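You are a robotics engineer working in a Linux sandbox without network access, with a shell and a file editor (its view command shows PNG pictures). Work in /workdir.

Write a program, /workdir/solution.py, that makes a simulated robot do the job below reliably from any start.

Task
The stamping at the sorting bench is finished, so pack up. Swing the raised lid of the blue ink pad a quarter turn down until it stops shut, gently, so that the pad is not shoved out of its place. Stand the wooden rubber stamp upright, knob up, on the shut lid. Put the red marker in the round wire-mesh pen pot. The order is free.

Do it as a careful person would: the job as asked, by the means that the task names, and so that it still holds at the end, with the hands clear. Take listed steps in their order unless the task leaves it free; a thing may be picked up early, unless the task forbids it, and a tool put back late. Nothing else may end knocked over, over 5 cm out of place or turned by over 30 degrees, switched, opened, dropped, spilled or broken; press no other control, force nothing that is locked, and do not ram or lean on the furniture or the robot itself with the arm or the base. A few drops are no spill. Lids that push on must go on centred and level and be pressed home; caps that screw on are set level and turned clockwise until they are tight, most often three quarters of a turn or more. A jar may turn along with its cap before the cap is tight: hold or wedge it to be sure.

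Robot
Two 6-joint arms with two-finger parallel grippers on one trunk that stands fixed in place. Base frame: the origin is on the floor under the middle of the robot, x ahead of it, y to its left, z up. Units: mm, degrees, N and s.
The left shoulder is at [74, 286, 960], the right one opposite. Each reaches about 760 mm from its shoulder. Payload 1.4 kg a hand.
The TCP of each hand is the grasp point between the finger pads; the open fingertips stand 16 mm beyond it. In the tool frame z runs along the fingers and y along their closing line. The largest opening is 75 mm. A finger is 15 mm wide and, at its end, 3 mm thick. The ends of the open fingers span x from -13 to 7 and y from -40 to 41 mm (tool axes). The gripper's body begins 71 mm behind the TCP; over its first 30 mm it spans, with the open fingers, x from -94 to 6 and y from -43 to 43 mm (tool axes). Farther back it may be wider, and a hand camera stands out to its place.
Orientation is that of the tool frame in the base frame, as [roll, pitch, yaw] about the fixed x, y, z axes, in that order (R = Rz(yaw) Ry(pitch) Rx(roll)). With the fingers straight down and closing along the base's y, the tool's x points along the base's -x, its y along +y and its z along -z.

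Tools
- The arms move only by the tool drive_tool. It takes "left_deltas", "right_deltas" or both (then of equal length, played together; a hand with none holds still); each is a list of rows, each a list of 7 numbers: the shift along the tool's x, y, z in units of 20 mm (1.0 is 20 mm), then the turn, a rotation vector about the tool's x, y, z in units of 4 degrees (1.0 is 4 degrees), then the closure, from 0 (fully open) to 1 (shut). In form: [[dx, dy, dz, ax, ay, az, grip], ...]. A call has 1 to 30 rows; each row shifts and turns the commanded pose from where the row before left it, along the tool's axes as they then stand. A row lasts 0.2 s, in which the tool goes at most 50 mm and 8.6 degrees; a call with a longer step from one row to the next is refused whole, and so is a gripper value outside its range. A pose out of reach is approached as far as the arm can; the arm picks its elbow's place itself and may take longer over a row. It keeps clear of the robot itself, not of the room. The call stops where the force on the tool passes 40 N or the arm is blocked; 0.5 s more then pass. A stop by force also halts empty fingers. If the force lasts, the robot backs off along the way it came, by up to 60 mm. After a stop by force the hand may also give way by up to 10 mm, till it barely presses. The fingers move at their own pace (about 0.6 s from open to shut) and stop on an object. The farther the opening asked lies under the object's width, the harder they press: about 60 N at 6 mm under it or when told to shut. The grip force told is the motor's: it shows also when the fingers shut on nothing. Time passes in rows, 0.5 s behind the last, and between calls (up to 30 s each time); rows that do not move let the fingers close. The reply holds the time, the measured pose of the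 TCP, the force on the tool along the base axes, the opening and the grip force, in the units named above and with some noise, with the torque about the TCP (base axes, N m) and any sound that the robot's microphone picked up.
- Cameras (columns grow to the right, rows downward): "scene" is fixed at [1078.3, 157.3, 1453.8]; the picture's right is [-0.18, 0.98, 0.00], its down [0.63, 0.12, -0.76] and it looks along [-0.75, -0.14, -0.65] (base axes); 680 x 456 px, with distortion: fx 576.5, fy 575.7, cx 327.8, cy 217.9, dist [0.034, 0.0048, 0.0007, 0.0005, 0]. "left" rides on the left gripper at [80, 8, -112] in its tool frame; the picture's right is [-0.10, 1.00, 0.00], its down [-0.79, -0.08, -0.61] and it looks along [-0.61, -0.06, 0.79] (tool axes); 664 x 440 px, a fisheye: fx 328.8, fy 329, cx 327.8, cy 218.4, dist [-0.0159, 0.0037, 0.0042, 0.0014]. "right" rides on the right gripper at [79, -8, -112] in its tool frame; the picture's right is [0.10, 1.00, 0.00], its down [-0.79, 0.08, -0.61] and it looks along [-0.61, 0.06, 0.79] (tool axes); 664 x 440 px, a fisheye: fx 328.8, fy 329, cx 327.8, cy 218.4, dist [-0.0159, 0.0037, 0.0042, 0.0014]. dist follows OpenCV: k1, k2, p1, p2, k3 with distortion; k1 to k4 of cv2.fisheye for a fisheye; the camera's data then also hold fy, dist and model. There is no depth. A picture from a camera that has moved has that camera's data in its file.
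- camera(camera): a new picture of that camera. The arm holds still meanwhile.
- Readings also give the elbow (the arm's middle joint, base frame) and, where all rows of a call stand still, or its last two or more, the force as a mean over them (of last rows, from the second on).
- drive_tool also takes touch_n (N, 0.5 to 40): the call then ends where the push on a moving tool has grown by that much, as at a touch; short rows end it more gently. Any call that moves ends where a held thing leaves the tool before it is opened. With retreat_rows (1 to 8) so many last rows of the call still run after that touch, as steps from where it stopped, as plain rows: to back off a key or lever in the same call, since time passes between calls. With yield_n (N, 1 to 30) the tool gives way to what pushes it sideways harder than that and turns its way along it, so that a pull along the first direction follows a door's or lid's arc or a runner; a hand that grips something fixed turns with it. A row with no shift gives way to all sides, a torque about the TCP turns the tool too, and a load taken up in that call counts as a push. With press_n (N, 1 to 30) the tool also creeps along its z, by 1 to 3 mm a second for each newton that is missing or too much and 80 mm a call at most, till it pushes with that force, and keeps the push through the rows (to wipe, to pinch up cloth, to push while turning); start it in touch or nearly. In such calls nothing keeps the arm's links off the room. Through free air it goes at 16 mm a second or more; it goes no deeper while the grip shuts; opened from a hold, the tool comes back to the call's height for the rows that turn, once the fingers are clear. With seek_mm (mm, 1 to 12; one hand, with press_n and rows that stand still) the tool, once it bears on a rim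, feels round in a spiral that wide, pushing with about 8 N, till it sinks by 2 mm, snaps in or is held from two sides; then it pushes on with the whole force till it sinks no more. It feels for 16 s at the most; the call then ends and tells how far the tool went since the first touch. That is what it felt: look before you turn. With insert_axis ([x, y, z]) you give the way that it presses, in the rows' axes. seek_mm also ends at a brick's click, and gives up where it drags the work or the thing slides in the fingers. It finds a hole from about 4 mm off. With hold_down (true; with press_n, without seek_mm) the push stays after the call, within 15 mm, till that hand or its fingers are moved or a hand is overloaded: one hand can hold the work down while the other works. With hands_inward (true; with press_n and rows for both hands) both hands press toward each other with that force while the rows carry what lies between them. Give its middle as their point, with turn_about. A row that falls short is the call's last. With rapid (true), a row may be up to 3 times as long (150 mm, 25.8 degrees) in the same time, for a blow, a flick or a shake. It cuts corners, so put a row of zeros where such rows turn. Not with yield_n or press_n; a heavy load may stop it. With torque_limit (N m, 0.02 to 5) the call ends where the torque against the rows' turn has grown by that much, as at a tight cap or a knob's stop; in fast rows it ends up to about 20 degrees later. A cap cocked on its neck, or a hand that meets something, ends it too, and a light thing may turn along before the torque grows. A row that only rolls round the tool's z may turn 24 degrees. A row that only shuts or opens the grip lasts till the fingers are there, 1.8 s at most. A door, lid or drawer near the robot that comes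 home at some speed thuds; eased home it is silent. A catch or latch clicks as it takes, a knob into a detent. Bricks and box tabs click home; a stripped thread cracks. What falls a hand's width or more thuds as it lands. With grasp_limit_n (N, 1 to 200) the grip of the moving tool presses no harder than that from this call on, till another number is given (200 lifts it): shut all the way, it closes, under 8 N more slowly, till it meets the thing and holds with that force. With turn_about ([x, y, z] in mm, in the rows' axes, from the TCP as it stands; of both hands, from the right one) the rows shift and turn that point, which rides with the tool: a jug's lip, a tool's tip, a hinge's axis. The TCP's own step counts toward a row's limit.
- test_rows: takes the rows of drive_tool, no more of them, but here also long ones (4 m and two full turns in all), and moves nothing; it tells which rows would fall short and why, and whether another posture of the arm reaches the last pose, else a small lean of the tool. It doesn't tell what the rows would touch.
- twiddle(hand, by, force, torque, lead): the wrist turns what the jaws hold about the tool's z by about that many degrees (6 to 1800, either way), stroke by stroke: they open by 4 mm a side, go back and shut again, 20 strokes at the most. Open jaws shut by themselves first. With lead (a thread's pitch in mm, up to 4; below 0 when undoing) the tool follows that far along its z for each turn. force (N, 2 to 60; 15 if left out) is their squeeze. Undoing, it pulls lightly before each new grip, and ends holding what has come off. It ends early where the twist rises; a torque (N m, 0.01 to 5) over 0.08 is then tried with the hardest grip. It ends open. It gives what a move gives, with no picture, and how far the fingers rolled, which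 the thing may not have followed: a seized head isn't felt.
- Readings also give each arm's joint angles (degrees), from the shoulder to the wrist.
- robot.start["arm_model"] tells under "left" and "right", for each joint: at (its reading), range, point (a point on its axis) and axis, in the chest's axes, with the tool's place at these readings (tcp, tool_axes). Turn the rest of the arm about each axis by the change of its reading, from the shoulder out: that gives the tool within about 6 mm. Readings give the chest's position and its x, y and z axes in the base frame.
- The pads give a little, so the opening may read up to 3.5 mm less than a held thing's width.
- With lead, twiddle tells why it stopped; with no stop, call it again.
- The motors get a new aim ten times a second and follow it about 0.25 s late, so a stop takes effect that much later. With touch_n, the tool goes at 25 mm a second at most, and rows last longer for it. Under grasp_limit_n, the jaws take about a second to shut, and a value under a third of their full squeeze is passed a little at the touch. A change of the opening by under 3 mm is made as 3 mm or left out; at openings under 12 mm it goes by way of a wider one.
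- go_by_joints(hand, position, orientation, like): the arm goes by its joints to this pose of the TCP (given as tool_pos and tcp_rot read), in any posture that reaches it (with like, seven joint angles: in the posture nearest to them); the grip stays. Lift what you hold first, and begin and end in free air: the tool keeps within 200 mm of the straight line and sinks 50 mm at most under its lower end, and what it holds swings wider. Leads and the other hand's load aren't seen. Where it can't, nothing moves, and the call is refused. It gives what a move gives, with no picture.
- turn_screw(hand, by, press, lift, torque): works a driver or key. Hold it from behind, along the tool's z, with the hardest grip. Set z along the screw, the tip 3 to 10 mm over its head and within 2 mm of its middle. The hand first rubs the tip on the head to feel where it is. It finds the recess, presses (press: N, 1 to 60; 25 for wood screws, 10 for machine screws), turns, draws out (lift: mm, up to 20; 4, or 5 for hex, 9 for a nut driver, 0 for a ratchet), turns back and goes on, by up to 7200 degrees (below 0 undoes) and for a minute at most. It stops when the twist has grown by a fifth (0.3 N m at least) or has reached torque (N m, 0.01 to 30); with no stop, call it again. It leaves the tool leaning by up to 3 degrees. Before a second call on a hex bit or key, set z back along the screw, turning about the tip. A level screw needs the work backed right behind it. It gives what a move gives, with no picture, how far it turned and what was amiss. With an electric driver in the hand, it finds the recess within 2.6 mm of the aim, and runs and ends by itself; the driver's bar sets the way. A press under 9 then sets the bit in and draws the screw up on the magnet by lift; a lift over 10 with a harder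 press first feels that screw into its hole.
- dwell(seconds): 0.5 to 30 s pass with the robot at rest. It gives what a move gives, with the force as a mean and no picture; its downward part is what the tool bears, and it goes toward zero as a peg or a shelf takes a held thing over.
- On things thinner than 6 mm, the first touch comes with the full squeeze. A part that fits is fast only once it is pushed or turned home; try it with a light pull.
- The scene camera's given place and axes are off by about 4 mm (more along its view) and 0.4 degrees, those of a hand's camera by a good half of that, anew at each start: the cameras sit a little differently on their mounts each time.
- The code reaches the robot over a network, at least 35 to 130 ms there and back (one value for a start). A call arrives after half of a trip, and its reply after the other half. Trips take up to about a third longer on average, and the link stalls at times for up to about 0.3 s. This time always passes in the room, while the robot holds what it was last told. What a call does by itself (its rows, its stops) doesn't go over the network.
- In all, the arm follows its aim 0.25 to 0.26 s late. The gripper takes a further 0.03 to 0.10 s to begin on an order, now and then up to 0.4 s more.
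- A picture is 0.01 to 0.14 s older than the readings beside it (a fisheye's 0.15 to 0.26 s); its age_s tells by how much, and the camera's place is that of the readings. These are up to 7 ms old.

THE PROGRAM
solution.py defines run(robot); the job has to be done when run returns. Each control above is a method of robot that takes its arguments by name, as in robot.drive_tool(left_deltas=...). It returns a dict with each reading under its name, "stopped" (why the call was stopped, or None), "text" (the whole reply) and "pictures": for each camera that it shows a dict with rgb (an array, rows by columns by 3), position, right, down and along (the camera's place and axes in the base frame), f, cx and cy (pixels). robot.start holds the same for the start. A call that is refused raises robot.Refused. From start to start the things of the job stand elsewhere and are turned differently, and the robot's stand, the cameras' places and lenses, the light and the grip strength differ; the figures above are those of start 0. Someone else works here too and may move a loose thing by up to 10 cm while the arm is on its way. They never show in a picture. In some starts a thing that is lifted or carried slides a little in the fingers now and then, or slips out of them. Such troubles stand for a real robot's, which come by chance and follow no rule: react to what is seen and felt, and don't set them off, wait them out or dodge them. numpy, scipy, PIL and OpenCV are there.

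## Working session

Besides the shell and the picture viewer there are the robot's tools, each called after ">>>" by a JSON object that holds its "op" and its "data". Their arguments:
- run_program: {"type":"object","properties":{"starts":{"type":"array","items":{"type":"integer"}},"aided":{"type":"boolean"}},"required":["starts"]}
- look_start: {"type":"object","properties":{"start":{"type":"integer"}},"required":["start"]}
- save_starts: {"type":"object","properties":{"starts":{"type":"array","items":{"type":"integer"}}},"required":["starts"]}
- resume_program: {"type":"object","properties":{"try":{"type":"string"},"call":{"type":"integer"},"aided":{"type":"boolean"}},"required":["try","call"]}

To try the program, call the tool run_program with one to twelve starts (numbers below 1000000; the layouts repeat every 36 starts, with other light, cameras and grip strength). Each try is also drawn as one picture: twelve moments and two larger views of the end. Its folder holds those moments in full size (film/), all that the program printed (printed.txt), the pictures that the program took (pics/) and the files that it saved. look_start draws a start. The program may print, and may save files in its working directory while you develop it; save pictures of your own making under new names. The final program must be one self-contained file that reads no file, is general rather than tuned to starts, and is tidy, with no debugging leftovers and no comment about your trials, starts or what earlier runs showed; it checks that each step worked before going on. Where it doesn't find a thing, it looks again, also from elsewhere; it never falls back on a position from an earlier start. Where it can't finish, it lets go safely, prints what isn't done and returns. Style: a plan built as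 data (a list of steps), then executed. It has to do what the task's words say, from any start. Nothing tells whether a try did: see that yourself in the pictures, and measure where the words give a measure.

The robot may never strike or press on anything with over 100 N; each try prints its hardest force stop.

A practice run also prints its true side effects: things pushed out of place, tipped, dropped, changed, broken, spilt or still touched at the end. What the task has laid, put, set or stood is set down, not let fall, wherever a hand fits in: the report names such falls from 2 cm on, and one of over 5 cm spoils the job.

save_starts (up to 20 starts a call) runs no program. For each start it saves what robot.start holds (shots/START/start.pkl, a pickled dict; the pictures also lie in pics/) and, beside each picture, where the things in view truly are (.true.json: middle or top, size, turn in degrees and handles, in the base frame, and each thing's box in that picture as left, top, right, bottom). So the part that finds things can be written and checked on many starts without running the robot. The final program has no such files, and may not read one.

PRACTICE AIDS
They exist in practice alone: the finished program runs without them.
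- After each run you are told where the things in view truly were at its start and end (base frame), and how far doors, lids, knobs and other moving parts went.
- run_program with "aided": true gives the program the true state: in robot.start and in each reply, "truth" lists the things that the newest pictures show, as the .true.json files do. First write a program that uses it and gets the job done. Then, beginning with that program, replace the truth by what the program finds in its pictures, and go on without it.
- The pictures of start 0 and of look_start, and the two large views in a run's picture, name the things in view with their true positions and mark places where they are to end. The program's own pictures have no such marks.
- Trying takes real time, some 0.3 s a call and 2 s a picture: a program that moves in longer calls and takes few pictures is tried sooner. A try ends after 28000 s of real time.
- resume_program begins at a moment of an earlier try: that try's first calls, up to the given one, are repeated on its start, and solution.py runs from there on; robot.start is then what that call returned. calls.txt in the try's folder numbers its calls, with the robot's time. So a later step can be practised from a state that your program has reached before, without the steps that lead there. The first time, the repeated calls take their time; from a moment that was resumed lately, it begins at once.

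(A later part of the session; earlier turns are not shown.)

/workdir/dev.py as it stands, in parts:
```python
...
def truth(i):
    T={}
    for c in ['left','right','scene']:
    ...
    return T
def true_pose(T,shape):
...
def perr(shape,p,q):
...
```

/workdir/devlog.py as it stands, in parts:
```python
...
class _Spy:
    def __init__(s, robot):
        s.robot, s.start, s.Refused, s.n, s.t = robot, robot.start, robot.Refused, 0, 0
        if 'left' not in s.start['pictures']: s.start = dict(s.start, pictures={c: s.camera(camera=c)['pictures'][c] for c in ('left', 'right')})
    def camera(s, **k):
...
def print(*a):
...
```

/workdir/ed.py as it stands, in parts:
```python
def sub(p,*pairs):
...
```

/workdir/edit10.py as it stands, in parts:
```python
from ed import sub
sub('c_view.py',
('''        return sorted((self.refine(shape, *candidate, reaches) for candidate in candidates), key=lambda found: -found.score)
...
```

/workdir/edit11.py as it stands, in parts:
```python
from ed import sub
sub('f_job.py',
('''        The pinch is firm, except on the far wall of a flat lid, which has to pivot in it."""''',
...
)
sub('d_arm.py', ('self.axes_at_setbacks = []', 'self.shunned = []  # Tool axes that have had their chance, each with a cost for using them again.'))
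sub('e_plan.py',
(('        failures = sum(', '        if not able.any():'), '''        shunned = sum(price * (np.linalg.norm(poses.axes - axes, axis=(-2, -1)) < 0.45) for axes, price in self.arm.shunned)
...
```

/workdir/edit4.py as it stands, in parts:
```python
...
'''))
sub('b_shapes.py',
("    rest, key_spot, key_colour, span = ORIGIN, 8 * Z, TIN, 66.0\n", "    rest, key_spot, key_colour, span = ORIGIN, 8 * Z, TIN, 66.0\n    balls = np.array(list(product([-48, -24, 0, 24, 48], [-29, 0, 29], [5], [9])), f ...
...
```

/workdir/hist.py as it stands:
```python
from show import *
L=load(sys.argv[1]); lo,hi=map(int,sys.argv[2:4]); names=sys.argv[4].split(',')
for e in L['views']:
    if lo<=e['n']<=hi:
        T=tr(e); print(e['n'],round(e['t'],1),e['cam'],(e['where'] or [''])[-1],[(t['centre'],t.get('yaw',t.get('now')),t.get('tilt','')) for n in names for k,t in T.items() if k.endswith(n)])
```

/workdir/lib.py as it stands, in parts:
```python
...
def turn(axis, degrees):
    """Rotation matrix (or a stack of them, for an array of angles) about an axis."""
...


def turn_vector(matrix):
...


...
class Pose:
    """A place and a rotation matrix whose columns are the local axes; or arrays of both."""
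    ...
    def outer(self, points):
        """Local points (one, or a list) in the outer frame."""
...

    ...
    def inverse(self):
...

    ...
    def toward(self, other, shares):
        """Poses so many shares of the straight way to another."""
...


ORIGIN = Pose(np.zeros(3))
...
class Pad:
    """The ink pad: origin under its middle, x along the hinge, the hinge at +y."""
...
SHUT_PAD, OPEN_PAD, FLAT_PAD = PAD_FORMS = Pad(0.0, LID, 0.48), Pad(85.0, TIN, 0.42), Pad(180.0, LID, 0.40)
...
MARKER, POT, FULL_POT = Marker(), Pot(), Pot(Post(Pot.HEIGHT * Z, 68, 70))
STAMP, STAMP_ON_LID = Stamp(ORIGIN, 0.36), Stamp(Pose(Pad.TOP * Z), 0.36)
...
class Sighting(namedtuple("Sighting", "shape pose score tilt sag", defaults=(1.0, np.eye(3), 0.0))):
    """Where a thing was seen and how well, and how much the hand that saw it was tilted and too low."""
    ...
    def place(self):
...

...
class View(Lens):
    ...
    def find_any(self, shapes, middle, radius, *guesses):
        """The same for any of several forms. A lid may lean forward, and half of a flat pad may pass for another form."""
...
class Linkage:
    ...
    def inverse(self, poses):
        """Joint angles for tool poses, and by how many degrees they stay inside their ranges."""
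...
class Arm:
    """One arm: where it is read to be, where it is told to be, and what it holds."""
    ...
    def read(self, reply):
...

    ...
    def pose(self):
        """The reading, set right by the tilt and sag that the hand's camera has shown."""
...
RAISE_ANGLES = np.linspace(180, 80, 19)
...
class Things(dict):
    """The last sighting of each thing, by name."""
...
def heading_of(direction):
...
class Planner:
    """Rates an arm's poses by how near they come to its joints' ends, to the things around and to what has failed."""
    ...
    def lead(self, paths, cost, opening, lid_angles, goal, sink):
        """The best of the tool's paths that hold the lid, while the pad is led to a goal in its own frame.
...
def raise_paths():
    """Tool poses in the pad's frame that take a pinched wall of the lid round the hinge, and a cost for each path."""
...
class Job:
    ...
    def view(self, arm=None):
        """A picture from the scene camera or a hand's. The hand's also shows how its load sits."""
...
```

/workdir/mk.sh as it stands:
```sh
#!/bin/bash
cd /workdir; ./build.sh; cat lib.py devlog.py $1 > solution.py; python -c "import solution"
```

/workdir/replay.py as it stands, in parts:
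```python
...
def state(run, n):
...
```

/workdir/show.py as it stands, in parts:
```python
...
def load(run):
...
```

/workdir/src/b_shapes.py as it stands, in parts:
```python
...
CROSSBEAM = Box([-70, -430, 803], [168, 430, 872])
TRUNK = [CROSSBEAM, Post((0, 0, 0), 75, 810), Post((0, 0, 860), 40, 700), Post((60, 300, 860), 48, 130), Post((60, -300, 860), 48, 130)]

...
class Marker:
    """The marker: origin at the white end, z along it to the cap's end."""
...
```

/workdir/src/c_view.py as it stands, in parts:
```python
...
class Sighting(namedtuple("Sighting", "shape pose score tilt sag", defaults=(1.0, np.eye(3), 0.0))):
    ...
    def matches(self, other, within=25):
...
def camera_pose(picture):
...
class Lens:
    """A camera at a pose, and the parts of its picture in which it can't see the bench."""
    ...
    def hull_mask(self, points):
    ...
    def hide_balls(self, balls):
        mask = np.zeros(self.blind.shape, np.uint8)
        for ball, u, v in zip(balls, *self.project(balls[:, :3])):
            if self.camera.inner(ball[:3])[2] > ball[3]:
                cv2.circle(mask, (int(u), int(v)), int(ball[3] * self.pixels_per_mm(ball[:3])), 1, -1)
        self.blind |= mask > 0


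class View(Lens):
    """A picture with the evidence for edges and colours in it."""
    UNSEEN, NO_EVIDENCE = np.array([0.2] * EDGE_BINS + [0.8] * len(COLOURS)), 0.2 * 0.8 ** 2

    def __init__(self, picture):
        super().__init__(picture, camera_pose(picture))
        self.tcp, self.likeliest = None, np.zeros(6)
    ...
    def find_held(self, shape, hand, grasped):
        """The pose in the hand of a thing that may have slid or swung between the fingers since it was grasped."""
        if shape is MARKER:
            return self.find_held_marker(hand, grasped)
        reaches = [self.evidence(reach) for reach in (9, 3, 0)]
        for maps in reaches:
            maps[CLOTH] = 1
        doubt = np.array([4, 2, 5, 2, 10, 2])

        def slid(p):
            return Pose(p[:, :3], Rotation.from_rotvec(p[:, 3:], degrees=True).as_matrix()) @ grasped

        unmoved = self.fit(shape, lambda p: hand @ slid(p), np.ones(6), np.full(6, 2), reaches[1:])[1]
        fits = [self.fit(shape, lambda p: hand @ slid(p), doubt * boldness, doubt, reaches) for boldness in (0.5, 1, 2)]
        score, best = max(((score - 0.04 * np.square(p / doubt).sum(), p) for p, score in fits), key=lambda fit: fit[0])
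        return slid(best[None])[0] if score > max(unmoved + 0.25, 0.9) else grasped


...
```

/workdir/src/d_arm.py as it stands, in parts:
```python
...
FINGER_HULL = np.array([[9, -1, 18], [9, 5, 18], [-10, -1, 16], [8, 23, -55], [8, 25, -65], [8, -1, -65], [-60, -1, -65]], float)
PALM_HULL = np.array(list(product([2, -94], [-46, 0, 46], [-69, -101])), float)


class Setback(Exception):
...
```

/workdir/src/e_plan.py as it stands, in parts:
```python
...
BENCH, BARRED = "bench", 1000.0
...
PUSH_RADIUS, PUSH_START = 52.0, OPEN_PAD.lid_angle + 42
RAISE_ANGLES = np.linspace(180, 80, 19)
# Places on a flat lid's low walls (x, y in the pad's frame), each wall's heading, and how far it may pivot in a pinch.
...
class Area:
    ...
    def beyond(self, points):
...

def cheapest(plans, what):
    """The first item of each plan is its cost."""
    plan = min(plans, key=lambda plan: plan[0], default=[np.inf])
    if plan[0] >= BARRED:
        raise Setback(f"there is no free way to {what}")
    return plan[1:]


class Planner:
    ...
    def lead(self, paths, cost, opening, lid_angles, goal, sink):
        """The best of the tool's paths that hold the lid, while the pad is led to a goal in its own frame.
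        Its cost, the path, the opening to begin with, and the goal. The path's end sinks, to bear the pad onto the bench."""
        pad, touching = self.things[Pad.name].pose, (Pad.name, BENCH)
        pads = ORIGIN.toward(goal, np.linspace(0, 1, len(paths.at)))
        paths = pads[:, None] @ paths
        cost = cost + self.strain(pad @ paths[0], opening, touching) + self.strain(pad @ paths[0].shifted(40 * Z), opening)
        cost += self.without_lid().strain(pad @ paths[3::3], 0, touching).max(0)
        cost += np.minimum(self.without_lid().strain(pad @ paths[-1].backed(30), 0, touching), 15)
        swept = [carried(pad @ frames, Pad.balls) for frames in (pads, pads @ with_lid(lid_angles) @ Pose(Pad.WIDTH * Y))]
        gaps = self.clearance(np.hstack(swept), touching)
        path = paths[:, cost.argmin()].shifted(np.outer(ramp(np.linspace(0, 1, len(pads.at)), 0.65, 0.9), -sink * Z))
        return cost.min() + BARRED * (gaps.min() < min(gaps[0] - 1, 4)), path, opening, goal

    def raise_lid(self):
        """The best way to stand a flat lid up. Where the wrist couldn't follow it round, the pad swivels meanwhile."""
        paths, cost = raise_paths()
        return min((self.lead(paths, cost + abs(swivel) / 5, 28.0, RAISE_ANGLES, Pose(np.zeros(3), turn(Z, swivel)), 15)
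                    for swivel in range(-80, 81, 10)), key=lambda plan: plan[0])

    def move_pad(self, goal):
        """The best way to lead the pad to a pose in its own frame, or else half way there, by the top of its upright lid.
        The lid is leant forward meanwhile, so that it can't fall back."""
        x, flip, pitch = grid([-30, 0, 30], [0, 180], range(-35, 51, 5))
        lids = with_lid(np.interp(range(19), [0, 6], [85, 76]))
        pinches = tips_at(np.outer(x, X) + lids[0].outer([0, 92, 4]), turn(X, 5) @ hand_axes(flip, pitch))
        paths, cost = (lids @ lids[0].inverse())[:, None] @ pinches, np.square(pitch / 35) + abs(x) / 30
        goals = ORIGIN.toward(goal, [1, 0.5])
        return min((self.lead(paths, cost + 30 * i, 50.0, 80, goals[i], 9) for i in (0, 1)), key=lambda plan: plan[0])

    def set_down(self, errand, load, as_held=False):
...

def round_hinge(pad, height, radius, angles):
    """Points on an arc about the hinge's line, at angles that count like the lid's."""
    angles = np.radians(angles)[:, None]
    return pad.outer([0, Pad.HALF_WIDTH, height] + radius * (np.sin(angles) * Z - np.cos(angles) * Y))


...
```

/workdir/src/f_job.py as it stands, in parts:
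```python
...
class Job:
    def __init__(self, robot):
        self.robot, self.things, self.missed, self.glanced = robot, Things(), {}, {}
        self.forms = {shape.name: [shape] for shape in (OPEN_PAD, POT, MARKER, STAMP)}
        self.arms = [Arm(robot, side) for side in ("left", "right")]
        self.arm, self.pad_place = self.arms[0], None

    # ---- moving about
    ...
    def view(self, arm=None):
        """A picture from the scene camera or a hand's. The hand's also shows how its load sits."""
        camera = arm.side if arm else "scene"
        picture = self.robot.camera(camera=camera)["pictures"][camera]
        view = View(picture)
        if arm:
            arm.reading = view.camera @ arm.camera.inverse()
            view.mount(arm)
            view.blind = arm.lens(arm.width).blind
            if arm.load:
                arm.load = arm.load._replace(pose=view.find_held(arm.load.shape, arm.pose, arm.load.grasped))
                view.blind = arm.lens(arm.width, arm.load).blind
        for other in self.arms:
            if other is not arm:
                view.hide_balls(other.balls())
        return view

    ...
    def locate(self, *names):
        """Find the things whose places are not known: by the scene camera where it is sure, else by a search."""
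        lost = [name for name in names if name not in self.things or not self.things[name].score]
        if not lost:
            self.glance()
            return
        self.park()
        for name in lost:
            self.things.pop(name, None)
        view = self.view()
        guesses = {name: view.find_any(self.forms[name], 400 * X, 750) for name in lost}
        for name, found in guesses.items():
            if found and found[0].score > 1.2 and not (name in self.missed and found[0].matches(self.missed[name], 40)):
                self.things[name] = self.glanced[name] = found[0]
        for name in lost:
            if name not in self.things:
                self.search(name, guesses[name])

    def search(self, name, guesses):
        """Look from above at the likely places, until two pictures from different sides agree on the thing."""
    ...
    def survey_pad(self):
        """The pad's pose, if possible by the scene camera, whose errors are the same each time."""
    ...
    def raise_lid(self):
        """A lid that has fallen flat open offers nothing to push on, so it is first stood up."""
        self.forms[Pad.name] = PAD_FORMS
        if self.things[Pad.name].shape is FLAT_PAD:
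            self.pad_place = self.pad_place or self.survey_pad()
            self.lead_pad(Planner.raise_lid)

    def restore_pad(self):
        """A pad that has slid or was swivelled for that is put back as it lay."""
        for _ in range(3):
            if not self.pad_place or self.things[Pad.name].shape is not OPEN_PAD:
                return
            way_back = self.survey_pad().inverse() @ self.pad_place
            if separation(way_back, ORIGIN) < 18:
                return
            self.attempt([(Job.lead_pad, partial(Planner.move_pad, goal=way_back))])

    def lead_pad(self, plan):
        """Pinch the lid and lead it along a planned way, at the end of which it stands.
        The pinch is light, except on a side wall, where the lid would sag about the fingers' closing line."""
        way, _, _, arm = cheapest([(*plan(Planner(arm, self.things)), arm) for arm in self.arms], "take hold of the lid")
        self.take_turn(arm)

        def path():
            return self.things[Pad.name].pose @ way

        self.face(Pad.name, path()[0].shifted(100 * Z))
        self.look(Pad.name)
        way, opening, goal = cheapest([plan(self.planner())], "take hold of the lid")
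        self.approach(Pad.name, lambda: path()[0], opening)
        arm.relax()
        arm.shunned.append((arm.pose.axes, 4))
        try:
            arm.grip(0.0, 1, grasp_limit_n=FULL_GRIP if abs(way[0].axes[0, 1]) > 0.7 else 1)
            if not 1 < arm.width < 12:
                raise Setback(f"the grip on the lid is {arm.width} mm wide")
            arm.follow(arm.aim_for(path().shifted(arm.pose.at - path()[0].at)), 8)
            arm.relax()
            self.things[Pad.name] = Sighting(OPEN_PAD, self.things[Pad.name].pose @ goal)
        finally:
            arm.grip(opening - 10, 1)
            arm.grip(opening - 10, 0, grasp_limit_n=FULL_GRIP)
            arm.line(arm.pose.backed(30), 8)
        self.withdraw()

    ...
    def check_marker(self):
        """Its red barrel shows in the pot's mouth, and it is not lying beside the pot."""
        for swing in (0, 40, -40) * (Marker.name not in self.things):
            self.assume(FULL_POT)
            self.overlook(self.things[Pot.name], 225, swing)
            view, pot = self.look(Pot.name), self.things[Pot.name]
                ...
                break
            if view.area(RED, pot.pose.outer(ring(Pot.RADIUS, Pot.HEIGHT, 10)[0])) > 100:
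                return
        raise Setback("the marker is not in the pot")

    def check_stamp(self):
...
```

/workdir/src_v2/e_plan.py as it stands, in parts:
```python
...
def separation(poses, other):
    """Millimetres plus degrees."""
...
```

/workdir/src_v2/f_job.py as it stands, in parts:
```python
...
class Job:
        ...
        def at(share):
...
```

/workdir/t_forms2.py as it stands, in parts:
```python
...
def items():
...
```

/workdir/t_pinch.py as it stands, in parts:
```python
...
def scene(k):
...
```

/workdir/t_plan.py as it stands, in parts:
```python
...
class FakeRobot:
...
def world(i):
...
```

```bash
cd /workdir; export OMP_NUM_THREADS=1 OPENBLAS_NUM_THREADS=1; cp -r src src_v6; cat > edit12.py <<'E'
from ed import sub
sub('c_view.py',('''        self.blind |= mask > 0

''','''        self.blind |= mask > 0

    def white_balance(self, grey_part, tint):
        """Gains for red, green and blue that give a grey part of the robot the tint it has in ordinary light."""
        pixels = self.picture["rgb"][self.hull_mask(grey_part) & ~self.blind]
        gains = tint / pixels[np.argsort(pixels.sum(1))[len(pixels) * 3 // 10:len(pixels) * 9 // 10]].mean(0)
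        return gains / gains.min()

'''))
sub('b_shapes.py',('''TRUNK = [CROSSBEAM''','''CROSSBEAM_TOP, CROSSBEAM_TINT = np.array(list(product([-40, 150], [-230, 230], [872])), float), np.array([1.04, 1, 0.95])
TRUNK = [CROSSBEAM'''))
sub('d_arm.py',('''[-69, -101])), float)
''','''[-69, -101])), float)
PALM_FACE, PALM_TINT = np.array(list(product([-4, -80], [-36, 36], [-72, -95])), float), np.array([1.08, 1, 0.89])
'''))
sub('f_job.py',('''        self.arm, self.pad_place = self.arms[0], None
''','''        self.arm, self.pad_place, scene = self.arms[0], None, robot.start["pictures"]["scene"]
        self.gains = {arm.side: Lens(arm.picture, arm.camera).white_balance(PALM_FACE, PALM_TINT) for arm in self.arms}
        self.gains["scene"] = Lens(scene, camera_pose(scene)).white_balance(CROSSBEAM_TOP, CROSSBEAM_TINT)
'''),('''        view = View(picture)
''','''        view = View({**picture, "rgb": np.minimum(picture["rgb"] * self.gains[camera], 255)})
'''),('''        """Find the things whose places are not known: by the scene camera where it is sure, else by a search."""
        lost = [name for name in names if name not in self.things or not self.things[name].score]
''','''        """Find the things whose places are not known: by the scene camera where it is sure, else by a search.
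        Where a hand has just missed a thing, the search comes first."""
        lost = [name for name in names if self.forms[name] and not (name in self.things and self.things[name].score)]
'''),('''        for name, found in guesses.items():
            if found and found[0].score > 1.2 and not (name in self.missed and found[0].matches(self.missed[name], 40)):
                self.things[name] = self.glanced[name] = found[0]
        for name in lost:
            if name not in self.things:
                self.search(name, guesses[name])
''','''        sure = {name: found[0] for name, found in guesses.items() if found and found[0].score > 1.2}
        for name, found in sure.items():
            if not (name in self.missed and found.matches(self.missed[name], 40)):
                self.things[name] = self.glanced[name] = found
        for name in lost:
            if name not in self.things:
                self.search(name, guesses[name])
        self.things = Things({**sure, **self.things})
'''),('''10)[0])) > 100:
                return
''','''10)[0])) > 100:
                self.forms[Marker.name] = []
                return
'''),('''and it is not lying beside the pot."""''','''and it is not lying beside the pot. It need not be looked for again."""'''))
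E
python edit12.py; sed -i "s/for c in ('left', 'right')})/for c in ('left', 'right', 'scene')})/" devlog.py; ./build.sh; cat t_scene.py; cat runs/066_start95/printed.txt | head -30
```

```text
from dev import *
import multiprocessing as mp
cv2.setNumThreads(1)
def one(i):
    st=pickle.load(open(f'shots/{i}/start.pkl','rb')); T=truth(i)
    t0=time.time(); p=st['pictures']['scene']; v=View(p); s=f'{i} '
    for sh in [OPEN_PAD,STAMP,MARKER,POT]:
        t0=time.time(); f=v.find(sh,400*X,750); q=true_pose(T,sh)
        if not f: s+='| NONE '; continue
        d,y=perr(sh,f[0].pose,q)
        wrong=[x.score for x in f if np.linalg.norm(perr(sh,x.pose,q)[0])>25 or abs(perr(sh,x.pose,q)[1])>25]
        bad='!!' if np.linalg.norm(d)>25 or abs(y)>15 else ''
        s+=f'| {bad}{f[0].score:.2f}/{max(wrong+[0]):.2f} {d[0]:.0f},{d[1]:.0f},{y:.0f} '
    return s
if __name__=='__main__':
    with mp.Pool(2) as p:
        for s in p.imap(one,eval(sys.argv[1])): print(s,flush=True)
#16 t47 setback: the ink pad is not where it was
#22 t83 setback: the lid is not seen to be shut
#25 t94 setback: there is no free way to take hold of the lid
#29 t103 setback: the lid is not seen to be shut
#30 t103 setback: there is no free way to take hold of the lid
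#34 t118 setback: the lid is not seen to be shut
#105 t234 setback: the lid is not shut
#105 t234 setback: the stamp is not standing on the lid
#106 t234 setback: the lid is not shut
#106 t234 setback: the stamp is not standing on the lid
#107 t234 setback: the lid is not shut
#107 t234 setback: the stamp is not standing on the lid
#134 t332 setback: there is no free way to take hold of the lid
#139 t348 setback: the lid is not seen to be shut
#157 t397 setback: there is no free way to take hold of the lid
#161 t405 setback: the lid is not seen to be shut
#179 t458 setback: there is no free way to see the red marker
#181 t461 setback: there is no free way to take hold of the lid
#185 t468 setback: the lid is not seen to be shut
#186 t468 setback: the lid is not shut
#186 t468 setback: the stamp is not standing on the lid
#187 t468 setback: the lid is not shut
#187 t468 setback: the stamp is not standing on the lid
#188 t468 setback: the lid is not shut
#188 t468 setback: the stamp is not standing on the lid
#205 t541 setback: there is no free way to see the red marker
#235 t596 setback: the grip on the lid is 0.0 mm wide
#240 t607 setback: the lid is not seen to be shut
#256 t655 setback: there is no free way to see the red marker
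#259 t666 setback: there is no free way to take hold of the lid
```

```bash
cd /workdir; export OMP_NUM_THREADS=1 OPENBLAS_NUM_THREADS=1; cat > t_scene2.py <<'E'
from dev import *
import os
cv2.setNumThreads(1)
def one(i):
    st=pickle.load(open(f'shots/{i}/start.pkl','rb')); T=truth(i)
    class R:
        start=st
        camera=staticmethod(lambda camera: st)
    job=Job(R); v=job.view(); s=''
    for sh in [OPEN_PAD,STAMP,MARKER,POT]:
        f=v.find_any([sh],400*X,750); q=true_pose(T,sh)
        if not f: s+=f'| {sh.name} NONE '; continue
        d,y=perr(sh,f[0].pose,q)
        wrong=max([x.score for x in f if np.linalg.norm(perr(sh,x.pose,q)[0])>25 or abs(perr(sh,x.pose,q)[1])>25]+[0])
        bad='!!' if np.linalg.norm(d)>25 or abs(y)>15 else ''
        if bad or f[0].score<1.2 or wrong>1.2 and sh is not MARKER: s+=f'| {sh.name} {bad}{f[0].score:.2f}/{wrong:.2f} {d[0]:.0f},{d[1]:.0f},{y:.0f} '
    return s and f'{i} ({i%36}) '+s
if __name__=='__main__':
    for i in sorted(map(int,os.listdir('shots'))):
        if s:=one(i): print(s,flush=True)
E
nohup python t_scene2.py > v/scene2.txt 2>&1 &
python show.py 66:95 views "[3,16,22,25,234]" 0.75; python hist.py 66:95 0 30 pad,lid | head -30
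```

```text
[3, 16, 22, 25]
3 10.0 scene locate [([528.0, -233.0, 726.0], -90.0, 0), ([567.0, -233.0, 764.0], 85.0, '')]
5 24.9 scene glance [([528.0, -233.0, 726.0], -90.0, 0), ([567.0, -233.0, 764.0], 85.0, '')]
6 24.9 right look [([528.0, -233.0, 726.0], -90.0, 0), ([567.0, -233.0, 764.0], 85.0, '')]
8 34.4 scene glance [([528.0, -233.0, 726.0], -90.0, 0), ([567.0, -233.0, 764.0], 85.0, '')]
9 34.4 right confirm [([528.0, -233.0, 726.0], -90.0, 0), ([567.0, -233.0, 764.0], 85.0, '')]
12 41.5 scene glance [([528.0, -233.0, 726.0], -90.0, 0), ([567.0, -233.0, 764.0], 85.0, '')]
13 41.5 right confirm [([528.0, -233.0, 726.0], -90.0, 0), ([567.0, -233.0, 764.0], 85.0, '')]
15 47.1 scene glance [([481.0, -285.0, 726.0], -81.0, 0), ([553.0, -274.0, 723.0], 180.0, '')]
16 47.1 right confirm [([481.0, -285.0, 726.0], -81.0, 0), ([553.0, -274.0, 723.0], 180.0, '')]
19 61.2 scene locate [([481.0, -285.0, 726.0], -81.0, 0), ([553.0, -274.0, 723.0], 180.0, '')]
21 83.0 scene glance [([481.0, -285.0, 726.0], -81.0, 0), ([553.0, -274.0, 723.0], 180.0, '')]
22 83.0 right look [([481.0, -285.0, 726.0], -81.0, 0), ([553.0, -274.0, 723.0], 180.0, '')]
23 83.0 scene glance [([481.0, -285.0, 726.0], -81.0, 0), ([553.0, -274.0, 723.0], 180.0, '')]
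25 94.4 scene survey_pad [([481.0, -285.0, 726.0], -81.0, 0), ([553.0, -274.0, 723.0], 180.0, '')]
26 94.4 scene glance [([481.0, -285.0, 726.0], -81.0, 0), ([553.0, -274.0, 723.0], 180.0, '')]
28 103.2 scene glance [([481.0, -285.0, 726.0], -81.0, 0), ([553.0, -274.0, 723.0], 180.0, '')]
29 103.2 right look [([481.0, -285.0, 726.0], -81.0, 0), ([553.0, -274.0, 723.0], 180.0, '')]
30 103.2 scene glance [([481.0, -285.0, 726.0], -81.0, 0), ([553.0, -274.0, 723.0], 180.0, '')]
```

View /workdir/v/s.png

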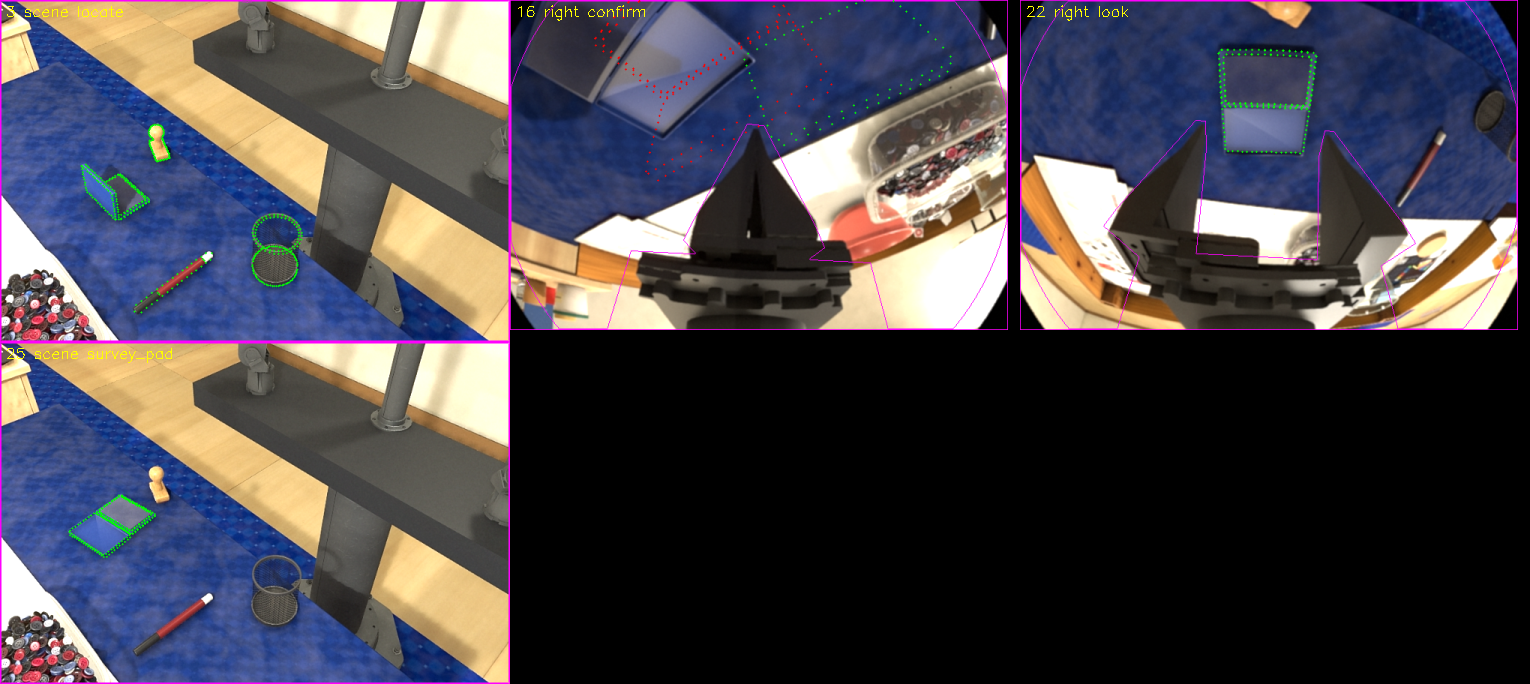

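```bash
cd /workdir; export OMP_NUM_THREADS=1 OPENBLAS_NUM_THREADS=1; cat t_pinch10.py; cat > t_tmp.py <<'E'
from replay import *
job=state('66:95',25)
for n,t in job.things.items(): print(n,t.place.round(),round(heading_of(t.pose.axes[:,0])))
for arm in job.arms:
    arm.tilt=np.eye(3); arm.sag=0
    for th in (job.things, Things({Pad.name:job.things[Pad.name]})):
        P=Planner(arm,th); paths,cost=raise_paths()
        print(arm.side,len(th),[int(P.lead(paths,cost+abs(s)/5,28.,RAISE_ANGLES,Pose(np.zeros(3),turn(Z,s)),15)[0]) for s in range(-80,81,10)])
print(job.arms[1].linkage.range)
E
python t_tmp.py
```

```text
from t_pinch import *
def two(k):
    s=scene(k)
    if not s: return
    W,A=s; p=W[Pad.name].pose; t=time.time()
    c,way,_,goal=min((Planner(a,W).raise_lid() for a in A),key=lambda p:p[0]); t=time.time()-t
    sw=turn_vector(goal.axes)[2]; c2=0
    piv=100-np.linalg.norm(turn_vector(goal.axes.T@way[-1].axes@way[0].axes.T)); side=abs(way[0].axes[0,1])>0.7
    if c<900 and abs(sw)>15:
        W[Pad.name]=Sighting(OPEN_PAD,p@goal); c2=min(Planner(a,W).move_pad(goal.inverse())[0] for a in A)
    return (c,c2,sw,round(piv),side,t),f'{k} {p.at[:2].round()} {heading_of(p.axes[:,1]):.0f} c {c:.0f} swivel {sw:.0f} wall {way[0].outer(16*Z).round()} back {c2:.0f} {t:.1f}s'
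if __name__=='__main__':
    R=[]
    with mp.Pool(2) as p:
        for s in p.imap(two,eval(sys.argv[1])):
            if s:
                R.append(s[0])
                if max(s[0][:2])>900: print(s[1],flush=True)
    R=np.array(R); ok=R[:,:2].max(1)<900; print(len(R),ok.mean(),(R[:,0]<900).mean(),np.unique(abs(R[ok,2]).round(),return_counts=True),np.unique(R[ok,3],return_counts=True),R[ok,4].mean(),R[:,5].mean())
pen pot [416. 104. 722.] -1
red marker [565.   5. 727.] -1
rubber stamp [ 374. -291.  740.] 68
ink pad [ 489. -286.  728.] -85
left 4 [6516, 6496, 6408, 6341, 6327, 6305, 6287, 6273, 6262, 6256, 6251, 6248, 6258, 6270, 6277, 6774, 6952]
left 1 [6516, 6496, 6408, 6341, 6327, 6308, 6294, 6278, 6263, 6256, 6251, 6248, 6258, 6270, 6277, 6774, 6952]
right 4 [2177, 2140, 2128, 2125, 2117, 2116, 2119, 2124, 2129, 2125, 2121, 2121, 2125, 2136, 2137, 2168, 2188]
right 1 [2177, 2143, 2130, 2128, 2121, 2119, 2122, 2127, 2130, 2125, 2121, 2121, 2125, 2136, 2137, 2168, 2188]
[[-148.  173.]
 [ -88.  118.]
 [   2.  175.]
 [ -88.   88.]
 [  10.  170.]
 [-118.  118.]]
```

```bash
cd /workdir; export OMP_NUM_THREADS=1 OPENBLAS_NUM_THREADS=1; sed -n 1,30p t_pinch.py; cat exp4.py exp12.py exp18.py; cat v/scene2.txt
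```

```text
from t_plan import *
def scene(k):
    i=k%36; rng=np.random.default_rng(k)
    r=FakeRobot(i); W=world(i); pad=W[Pad.name].pose
    for _ in range(50):
        a=np.radians(rng.uniform(-50,50)); d=rng.uniform(55,95)
        p=pad@Pose([d*np.sin(a),-d*np.cos(a),0],turn(Z,rng.uniform(-15,15)))
        pts=p.outer(np.array(list(product([-55,0,55],[-36,0,36,72,108],[5.]))))
        if p.at[0]<600 and all(min(s.distance(W[n].pose.inner(pts)).min() for s in W[n].shape.solids)>12 for n in W if n!=Pad.name): break
    else: return None
    W[Pad.name]=Sighting(FLAT_PAD,p); return W,[Arm(r,h) for h in ('left','right')]
def one(k):
    s=scene(k)
    if not s: return
    W,A=s; p=W[Pad.name].pose; t=time.time()
    plans=[(*Planner(a,W).handover(b),a) for a,b in (A,A[::-1])]
    b=min(plans,key=lambda p:p[0]); d=''
    if b[0]<BARRED: d=f'{b[-1].side} wall {b[1].outer(16*Z).round().astype(int).tolist()} z {b[1].axes[:,2].round(1).tolist()} angle {b[2]} start {b[4]:.0f} pz {(b[3][:,2]@p.axes).round(1).tolist()}'
    return b[0],f'{k} {p.at[:2].round()} {heading_of(p.axes[:,1]):.0f} {[round(float(x[0]),1) for x in plans]} {d} {time.time()-t:.1f}s'
if __name__=='__main__':
    R=[]
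    with mp.Pool(2) as p:
        for s in p.imap(one,eval(sys.argv[1])):
            if s:
                R.append(s[0])
                if len(sys.argv)<3 or s[0]>float(sys.argv[2]): print(s[1],flush=True)
    R=np.array(R); print(len(R),(R<BARRED).mean(0),(R<20).mean(0))

# experiment harness: resumes with the true places as first beliefs
def _truth_things(job):
    r = job.robot.camera(camera='scene'); T = {t['name']: t for t in r['truth']}
    def P(n): return Pose([*T[n]['centre'][:2], 720.], turn(Z, T[n]['yaw']))
    a = T['ink pad lid']['now']
    job.things[Pad.name] = Sighting(FLAT_PAD if a > 130 else OPEN_PAD if a > 30 else SHUT_PAD, P(Pad.name)); job.forms[Pad.name] = [job.things[Pad.name].shape]
    job.things[Stamp.name] = Sighting(STAMP, P(Stamp.name)); job.things[Pot.name] = Sighting(POT, P(Pot.name))
    R = turn(Z, T[Marker.name]['yaw'] + 90); job.things[Marker.name] = Sighting(MARKER, Pose(P(Marker.name).at + R @ X * 7.75, R) @ MARKER.rest)
def _tell(job, cam='scene'):
    job.view(None if cam == 'scene' else job.arm); T = {t['name']: t for t in job.robot.last['truth']}
    print('truth', [(T[n]['centre'], T[n].get('now', T[n].get('yaw'))) for n in ('ink pad', 'ink pad lid') if n in T])
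def _exp(robot):
    job = Job(robot); _truth_things(job)
    job.raise_lid(); _tell(job)
_run = _exp
VARIANTS = [1, 2]
def _state(job):
    r = job.robot.robot.camera(camera='scene'); T = {t['name']: t for t in r['truth']}
    p = T.get("ink pad", dict(centre=[0,0,0], yaw=0)); return np.array(p["centre"]), p["yaw"], T.get("ink pad lid", {}).get("now", -1)
def _knock(job):
    _truth_things(job); pad = job.things[Pad.name]
    if pad.shape is not OPEN_PAD: return
    mirror = Things({**job.things, Pad.name: pad._replace(pose=pad.pose @ Pose([0, 72, 0], turn(Z, 180)))})
    axes, arm = cheapest([(*Planner(arm, mirror).push(), arm) for arm in job.arms], "knock")
    job.take_turn(arm); path = push_path(mirror[Pad.name].pose, axes, np.linspace(132, 60, 10)); job.things[Pad.name] = pad._replace(shape=SHUT_PAD)
    job.travel(path[0].shifted(60 * Z), 0.); arm.follow(arm.as_read(path), 8); arm.line(arm.pose.shifted(60 * Z)); job.park()
def _exp(robot):
    global V
    job = Job(robot)
    for V in VARIANTS:
        job.attempt([(_knock,)]); a = _state(job)
        if a[2] < 170: job.attempt([(_knock,)]); a = _state(job)
        if a[2] < 170: _print('not flat', a[2]); break
        _truth_things(job); n = job.robot.n; job.attempt([(Job.raise_lid,)]); job.park(); b = _state(job)
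        _print(V, '#', n, 'lid', b[2], 'pad', ((b[0] - a[0]) @ turn(Z, a[1]))[:2].round(), (b[1] - a[1] + 180) % 360 - 180)
_run = _exp
def _exp(robot):
    job = Job(robot)
    job.attempt([(_knock,)]); a = _state(job)
    if a[2] < 170: job.attempt([(_knock,)]); a = _state(job)
    if a[2] < 170: _print('not flat', a[2]); return
    _truth_things(job); job.forms[Pad.name] = PAD_FORMS
    def say(tag):
        b = _state(job); _print(tag, '#', job.robot.n, job.arm.side, 'lid', b[2], 'pad', ((b[0] - a[0]) @ turn(Z, a[1]))[:2].round(), (b[1] - a[1] + 180) % 360 - 180)
    _lead = Job.lead_pad
    def lead(self, plan):
        def p(planner):
            r = plan(planner); lead.last = r; return r
        try: _lead(self, p)
        finally: r = lead.last; say(f'c{r[0]:.0f} at {r[1][0].outer(16 * Z).round()} swivel {turn_vector(r[3].axes)[2]:.0f}')
    Job.lead_pad = lead
    for _ in range(3):
        job.attempt(PLAN[0].actions)
        if job.attempt(PLAN[0].checks): break
    say('end')
_run = _exp
```

```bash
cd /workdir; export OMP_NUM_THREADS=1 OPENBLAS_NUM_THREADS=1; cat > edit13.py <<'E'
from ed import sub
sub('e_plan.py',('''        Its cost, the path, the opening to begin with, and the goal. The path's end sinks, to bear the pad onto the bench."""
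        pad, touching = self.things[Pad.name].pose, (Pad.name, BENCH)
        pads = ORIGIN.toward(goal, np.linspace(0, 1, len(paths.at)))
''','''        Its cost, the path, the opening to begin with, and the goal. The path's end sinks, to bear the pad onto the bench."""
        pad, touching = self.things[Pad.name].pose, (Pad.name, BENCH)
        pads = ORIGIN.toward(goal.pose, np.linspace(0, 1, len(paths.at)))
'''),('''        return min((self.lead(paths, cost + abs(swivel) / 5, 28.0, RAISE_ANGLES, Pose(np.zeros(3), turn(Z, swivel)), 15)
                    for swivel in range(-80, 81, 10)), key=lambda plan: plan[0])
''','''        goals = {swivel: Sighting(OPEN_PAD, Pose(np.zeros(3), turn(Z, swivel))) for swivel in range(-80, 81, 10)}
        return best_of(self.lead(paths, cost + abs(swivel) / 5, 28.0, RAISE_ANGLES, goals[swivel], 15) for swivel in goals)

    def slide_pad(self):
        """The best way to slide a flat pad to where its lid can be stood up."""
        pad, (paths, cost), best = self.things[Pad.name], raise_paths(), (np.inf,)
        for x, y, swivel in sorted(product([-50, 0, 50], [-100, -50, 0, 50], [-40, 0, 40]), key=np.linalg.norm):
            goal, effort = Sighting(FLAT_PAD, Pose([x, y, 0], turn(Z, swivel))), np.linalg.norm([x, y, swivel]) / 3
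            there = goal._replace(pose=pad.pose @ goal.pose)
            price, *plan = self.lead(paths[[0] * len(RAISE_ANGLES)], cost + effort, 28.0, 180, goal, 3)
            if price + 10 < min(best[0], BARRED) and self.among_things.beyond(there.place) < -60:
                best = best_of([best, (price + Planner(self.arm, {**self.things, Pad.name: there}).raise_lid()[0], *plan)])
        return best
'''),('''        goals = ORIGIN.toward(goal, [1, 0.5])
        return min((self.lead(paths, cost + 30 * i, 50.0, 80, goals[i], 9) for i in (0, 1)), key=lambda plan: plan[0])
''','''        goals = ORIGIN.toward(goal, [1, 0.5])
        return best_of(self.lead(paths, cost + 30 * i, 50.0, 80, Sighting(OPEN_PAD, goals[i]), 9) for i in (0, 1))
'''),('''def cheapest(plans, what):
    """The first item of each plan is its cost."""
    plan = min(plans, key=lambda plan: plan[0], default=[np.inf])
''','''def best_of(plans):
    """The first item of each plan is its cost."""
    return min(plans, key=lambda plan: plan[0], default=[np.inf])


def cheapest(plans, what):
    plan = best_of(plans)
'''))
sub('f_job.py',('''Sighting(OPEN_PAD, self.things[Pad.name].pose @ goal)''','''goal._replace(pose=self.things[Pad.name].pose @ goal.pose)'''))
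E
python edit13.py; ./build.sh; cat > t_pinch11.py <<'E'
from t_pinch import *
def two(k):
    s=scene(k)
    if not s: return
    W,A=s; p=W[Pad.name].pose; t=time.time(); d=''
    c,way,_,goal=best_of(Planner(a,W).raise_lid() for a in A); c0=c; now=p
    if c>60:
        b=best_of(Planner(a,W).slide_pad() for a in A)
        d=f'slide {b[0]:.0f} {time.time()-t:.0f}s'
        if b[0]<c:
            now=p@b[3].pose; W[Pad.name]=Sighting(FLAT_PAD,now); d+=f' {b[3].pose.at[:2]} {turn_vector(b[3].pose.axes)[2]:.0f} wall {b[1][0].outer(16*Z).round()}'
            c,way,_,goal=best_of(Planner(a,W).raise_lid() for a in A); d+=f' then {c:.0f} sw {turn_vector(goal.pose.axes)[2]:.0f}'
    back=[]
    if c<900:
        now=now@goal.pose
        for _ in range(3):
            if separation(now,p)<18: break
            W[Pad.name]=Sighting(OPEN_PAD,now); b=best_of(Planner(a,W).move_pad(now.inverse()@p) for a in A); back.append(round(b[0]))
            if b[0]>900: break
            now=now@b[3].pose
    ok=c<900 and separation(now,p)<25
    return (c0,ok),f'{k} {p.at[:2].round()} {heading_of(p.axes[:,1]):.0f} c {c0:.0f} {d} back {back} {"ok" if ok else "FAIL"}'
if __name__=='__main__':
    R=[]
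    with mp.Pool(2) as p:
        for s in p.imap(two,eval(sys.argv[1])):
            if s:
                R.append(s[0])
                if s[0][0]>60 or not s[0][1]: print(s[1],flush=True)
    R=np.array(R); print(len(R),R[:,1].mean(),np.percentile(R[:,0],[10,25,50,75,85]).round())
E
timeout 570 python t_pinch11.py "range(120)"; cat v/scene2.txt
```

```text
7 [363. -74.] 2 c 2033 slide 45 15s [ 0. 50.] 0 wall [  0. 106.   3.] then 25 sw -40 back [0] ok
13 [ 218. -368.] -114 c 41  back [1000] FAIL
23 [ 465. -182.] 11 c 1038 slide 52 21s [0. 0.] -40 wall [-54.  82.   3.] then 23 sw -20 back [0] ok
26 [440.  -5.] -89 c 1038 slide 43 19s [-50.  50.] -40 wall [ 34. 106.   4.] then 12 sw 0 back [0] ok
37 [ 560. -178.] 68 c 18  back [4020] FAIL
54 [ 360. -142.] -10 c 1054 slide 52 41s [0. 0.] -40 wall [  0. 106.   2.] then 36 sw 10 back [0] ok
66 [ 594. -173.] 51 c 1026 slide 44 6s [0. 0.] 40 wall [-54.  82.   5.] then 15 sw 0 back [1] ok
78 [392. -82.] -33 c 1026 slide 33 23s [-50.   0.] 0 wall [ 34. 106.   1.] then 14 sw 0 back [0] ok
92 [ 255. -487.] 54 c 1034 slide 47 17s [ 0. 50.] 0 wall [  0. 106.   1.] then 28 sw -20 back [0] ok
106 [388.   5.] -111 c 1042 slide 37 29s [-50.   0.] 0 wall [  0. 106.   3.] then 17 sw -10 back [0] ok
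111 [496. -63.] 162 c 1024 slide 50 9s [50.  0.] 40 wall [ 34. 106.   5.] then 23 sw 60 back [31, 31, 1] ok
115 [372. -82.] 0 c 1037 slide 53 13s [ 0. 50.] -40 wall [-34. 106.   3.] then 21 sw 0 back [0] ok
104 0.9807692307692307 [14. 19. 24. 31. 41.]
7 (7) | ink pad 1.09/0.69 -3,-8,-1 
13 (13) | rubber stamp 0.88/0.60 3,-2,-2 
15 (15) | rubber stamp 1.06/0.00 17,0,1 
```

```bash
cd /workdir; export OMP_NUM_THREADS=1 OPENBLAS_NUM_THREADS=1; python - <<'E'
import re
s=open('src/e_plan.py').read()
a=s.index('    def raise_lid(self):'); b=s.index('    def move_pad(self, goal):')
s=s[:a]+'''    def foresee(self, leads, sequel):
        """The best of some leads, counting what the sequel costs, given a planner for the time after and the way back."""
        pad, best = self.things[Pad.name].pose, (np.inf,)
        for cost, path, opening, goal in sorted(leads, key=lambda lead: lead[0]):
            if cost < min(best[0] - 10, BARRED):
                later = Planner(self.arm, {**self.things, Pad.name: goal._replace(pose=pad @ goal.pose)})
                best = best_of([best, (cost + sequel(later, goal.pose.inverse()), path, opening, goal)])
        return best

    def raise_lid(self):
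        """The best way to stand a flat lid up. Where the wrist couldn't follow it round, the pad swivels meanwhile."""
        paths, cost = raise_paths()
        leads = [self.lead(paths, cost + abs(swivel) / 5, 28.0, RAISE_ANGLES, Sighting(OPEN_PAD, slid(0, 0, swivel)), 15)
                 for swivel in range(-80, 81, 10)]
        return self.foresee(leads, lambda later, back: min(later.move_pad(back)[0], 100) * (separation(back, ORIGIN) > IN_PLACE))

    def slide_pad(self):
        """The best way to slide a flat pad to where its lid can be stood up."""
        pad, (paths, cost) = self.things[Pad.name].pose, raise_paths()
        goals = [slid(*slide) for slide in product([-50, 0, 50], [-100, -50, 0, 50], [-40, 0, 40])]
        leads = [self.lead(paths[[0] * len(RAISE_ANGLES)], cost + separation(goal, ORIGIN) / 4, 28.0, 180, Sighting(FLAT_PAD, goal), 3)
                 for goal in goals if self.among_things.beyond((pad @ goal).at) < -60]
        return self.foresee(leads, lambda later, back: later.raise_lid()[0])

    def free_lid(self):
        """Whichever of these two is the better first move."""
        plan = self.raise_lid()
        return plan if plan[0] < 70 else best_of([plan, self.slide_pad()])

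'''+s[b:]
s=s.replace('''def round_hinge(''','''def slid(x, y, swivel):
    return Pose([x, y, 0], turn(Z, swivel))


def round_hinge(''')
s=s.replace('''RAISE_ANGLES = np.linspace(180, 80, 19)''','''RAISE_ANGLES, IN_PLACE = np.linspace(180, 80, 19), 18.0''')
open('src/e_plan.py','w').write(s)
from ed import sub
sub('f_job.py',('''        if self.things[Pad.name].shape is FLAT_PAD:
            self.pad_place = self.pad_place or self.survey_pad()
            self.lead_pad(Planner.raise_lid)
''','''        for plan in (Planner.free_lid, Planner.raise_lid):
            if self.things[Pad.name].shape is FLAT_PAD:
                self.pad_place = self.pad_place or self.survey_pad()
                self.lead_pad(plan)
'''),('ORIGIN) < 18:','ORIGIN) < IN_PLACE:'),('''"""A pad that has slid or was swivelled for that is put back as it lay."""''','''"""A pad that was slid or swivelled for that is put back as it lay."""'''),
('''along a planned way, at the end of which it stands.''','''along a planned way.'''))
sub('c_view.py',('def slid(p):','def slipped(p):'),('hand @ slid(p), np.ones','hand @ slipped(p), np.ones'),('hand @ slid(p), doubt','hand @ slipped(p), doubt'),('return slid(best','return slipped(best'))
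s=open('t_pinch11.py').read()
s=s.replace("c,way,_,goal=best_of(Planner(a,W).raise_lid() for a in A); c0=c","c,*_,goal=(*best_of(Planner(a,W).raise_lid() for a in A),); c0=min(c,1000)").replace("c,way,_,goal=best_of(Planner(a,W).raise_lid() for a in A); d+=","c,*_,goal=best_of(Planner(a,W).raise_lid() for a in A); d+=").replace('c>60','c>70').replace('>60','>70').replace("c,*_,goal=(*best_of(Planner(a,W).raise_lid() for a in A),)","r=best_of(Planner(a,W).raise_lid() for a in A); c,goal=r[0],r[-1]")
open('t_pinch11.py','w').write(s)
E
./build.sh; timeout 570 python t_pinch11.py "[7,13,23,26,37,54,66,78,92,106,111,115]+list(range(120,190))"; cat v/scene2.txt
```

```text
7 [363. -74.] 2 c 1000 slide 40 13s [ 0. 50.] 0 wall [  0. 106.   3.] then 25 sw -40 back [0] ok
13 [ 218. -368.] -114 c 141 slide 56 19s [0. 0.] 40 wall [-34. 106.   4.] then 36 sw 0 back [1000] FAIL
23 [ 465. -182.] 11 c 1000 slide 49 19s [0. 0.] -40 wall [-54.  82.   3.] then 23 sw -20 back [0] ok
26 [440.  -5.] -89 c 1000 slide 43 17s [-50.  50.] -40 wall [ 34. 106.   4.] then 12 sw 0 back [0] ok
54 [ 360. -142.] -10 c 1000 slide 49 39s [0. 0.] -40 wall [  0. 106.   2.] then 36 sw 10 back [0] ok
66 [ 594. -173.] 51 c 1000 slide 41 5s [0. 0.] 40 wall [-54.  82.   5.] then 15 sw 0 back [1] ok
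78 [392. -82.] -33 c 1000 slide 29 18s [-50.   0.] 0 wall [ 34. 106.   1.] then 14 sw 0 back [0] ok
92 [ 255. -487.] 54 c 1000 slide 43 14s [ 0. 50.] 0 wall [  0. 106.   1.] then 28 sw -20 back [0] ok
106 [388.   5.] -111 c 1000 slide 33 26s [-50.   0.] 0 wall [  0. 106.   3.] then 17 sw -10 back [0] ok
111 [496. -63.] 162 c 1000 slide 52 5s [50.  0.] 40 wall [ 34. 106.   5.] then 24 sw 60 back [31, 31, 1] ok
115 [372. -82.] 0 c 1000 slide 54 10s [ 0. 50.] -40 wall [-34. 106.   3.] then 21 sw 0 back [0] ok
126 [ 365. -107.] -10 c 82 slide 47 28s [0. 0.] -40 wall [  0. 106.   1.] then 34 sw 10 back [0] ok
131 [ 452. -253.] 1 c 1000 slide 62 11s [-50.  50.] 40 wall [-34. 106.   3.] then 10 sw 0 back [0] ok
156 [578. -56.] -95 c 1000 slide 30 4s [ 0. 50.] 0 wall [ 34. 106.   2.] then 15 sw 30 back [1] ok
162 [ 380. -133.] 7 c 1000 slide 47 46s [0. 0.] 40 wall [  0. 106.   5.] then 31 sw -20 back [0] ok
164 [ 210. -451.] 54 c 1000 slide 49 13s [50. 50.] 0 wall [ 34. 106.   1.] then 29 sw -20 back [0] ok
178 [407.  16.] -115 c 1000 slide 25 25s [-50.   0.] 0 wall [ 34. 106.   2.] then 10 sw 0 back [0] ok
187 [354. -74.] -7 c 1000 slide 47 8s [ 0. 50.] 0 wall [  0. 106.   2.] then 31 sw -30 back [0] ok
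75 0.9866666666666667 [  17.   21.   27.   59. 1000.]
7 (7) | ink pad 1.09/0.69 -3,-8,-1 
13 (13) | rubber stamp 0.88/0.60 3,-2,-2 
15 (15) | rubber stamp 1.06/0.00 17,0,1 
23 (23) | ink pad 1.11/0.81 9,-1,0 
25 (25) | ink pad 1.10/0.64 2,-13,0 
27 (27) | ink pad 1.91/1.34 12,9,1 
28 (28) | ink pad 1.17/0.51 -3,3,-0 
32 (32) | ink pad 1.04/0.41 -11,-3,-0 | rubber stamp 1.07/0.00 -16,-7,-0 
33 (33) | rubber stamp 2.73/1.25 5,12,0 
34 (34) | ink pad 2.02/1.65 4,-2,-0 
35 (35) | ink pad 1.17/0.47 -4,2,-0 
```

```bash
cd /workdir; export OMP_NUM_THREADS=1 OPENBLAS_NUM_THREADS=1; cat mkres.py; sed -n 14,24p runs/066_start95/calls.txt | cut -c1-150; cat > t_tmp.py <<'E'
from t_plan import *
for i in range(36):
    r=FakeRobot(i); W=world(i); W[Pad.name]=W[Pad.name]._replace(shape=FLAT_PAD); A=[Arm(r,h) for h in ('left','right')]
    c=best_of(Planner(a,W).raise_lid() for a in A)[0]
    if c>60: print(i,round(min(c,1000)),W[Pad.name].place.round(),round(heading_of(W[Pad.name].pose.axes[:,1])),flush=True)
E
python t_tmp.py
```

```text
"""mkres.py RUN:START n exp.py... : solution.py that resumes with the beliefs held after call n"""
import subprocess
from show import *
run, n = sys.argv[1], int(sys.argv[2]); L = load(run)
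e = [e for e in L['views'] if e['n'] > n][0]
def lst(x): return x.tolist() if isinstance(x, np.ndarray) else [lst(i) for i in x] if isinstance(x, (list, tuple)) else {k: lst(v) for k, v in x.items()} if isinstance(x, dict) else float(x) if isinstance(x, np.floating) else x
arms = {}
for side, d in e['arms'].items():
    ms = [m for m in L['moves'] if m['side'] == side and m['n'] <= n]
    arms[side] = dict(tilt=d['tilt'], sag=d['sag'], aim=ms[-1]['aim'] if ms else None, last=bool(ms) and ms[-1]['n'] == n)
src = f'''
STATE = {lst(dict(things=e['things'], arms=arms))!r}
def _resumed(robot):
    job = Job(robot)
    for k, s in STATE['things'].items(): job.things[k] = Sighting(globals()[s[0]], Pose(*s[1]), s[2])
    for a in job.arms:
        d = STATE['arms'][a.side]; a.tilt, a.sag, a.opening = np.array(d['tilt']), d['sag'], min(a.width, OPEN)
        if d['aim']: a.aim = Pose(*d['aim'])
        if d['last']: job.arm = a
    return job
def _state(job):
    r = job.robot.robot.camera(camera='scene'); T = {{t['name']: t for t in r['truth']}}
    p = T.get('ink pad', dict(centre=[0, 0, 0], yaw=0))
    return np.array(p['centre']), p['yaw'], T.get('ink pad lid', {{}}).get('now'), p.get('tilt')
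def _say(job, a, tag):
    b = _state(job); _print(tag, '#', job.robot.n, job.arm.side, 'lid', b[2], 'pad', ((b[0] - a[0]) @ turn(Z, a[1])).round(), (b[1] - a[1] + 180) % 360 - 180, 'tilt', b[3], 'trail', (job.arm.reading.at - job.arm.aim.at).round(), 'w', job.arm.width)
'''
open('v/res.py', 'w').write(src + ''.join(open(f).read() for f in sys.argv[3:]))
subprocess.run(['./mk.sh', 'v/res.py'])
14 47.1 s drive_tool
15 47.2 s camera
16 48.5 s camera
17 56.5 s drive_tool
18 61.2 s drive_tool
19 61.3 s camera
20 83.0 s drive_tool
21 83.1 s camera
22 84.3 s camera
23 88.3 s camera
24 94.4 s drive_tool
1 1000 [544. -98. 728.] 81
10 130 [ 596. -149.  728.] 176
13 156 [ 223. -457.  728.] -123
18 1000 [ 429. -174.  728.] 3
23 1000 [ 528. -233.  728.] 0
```

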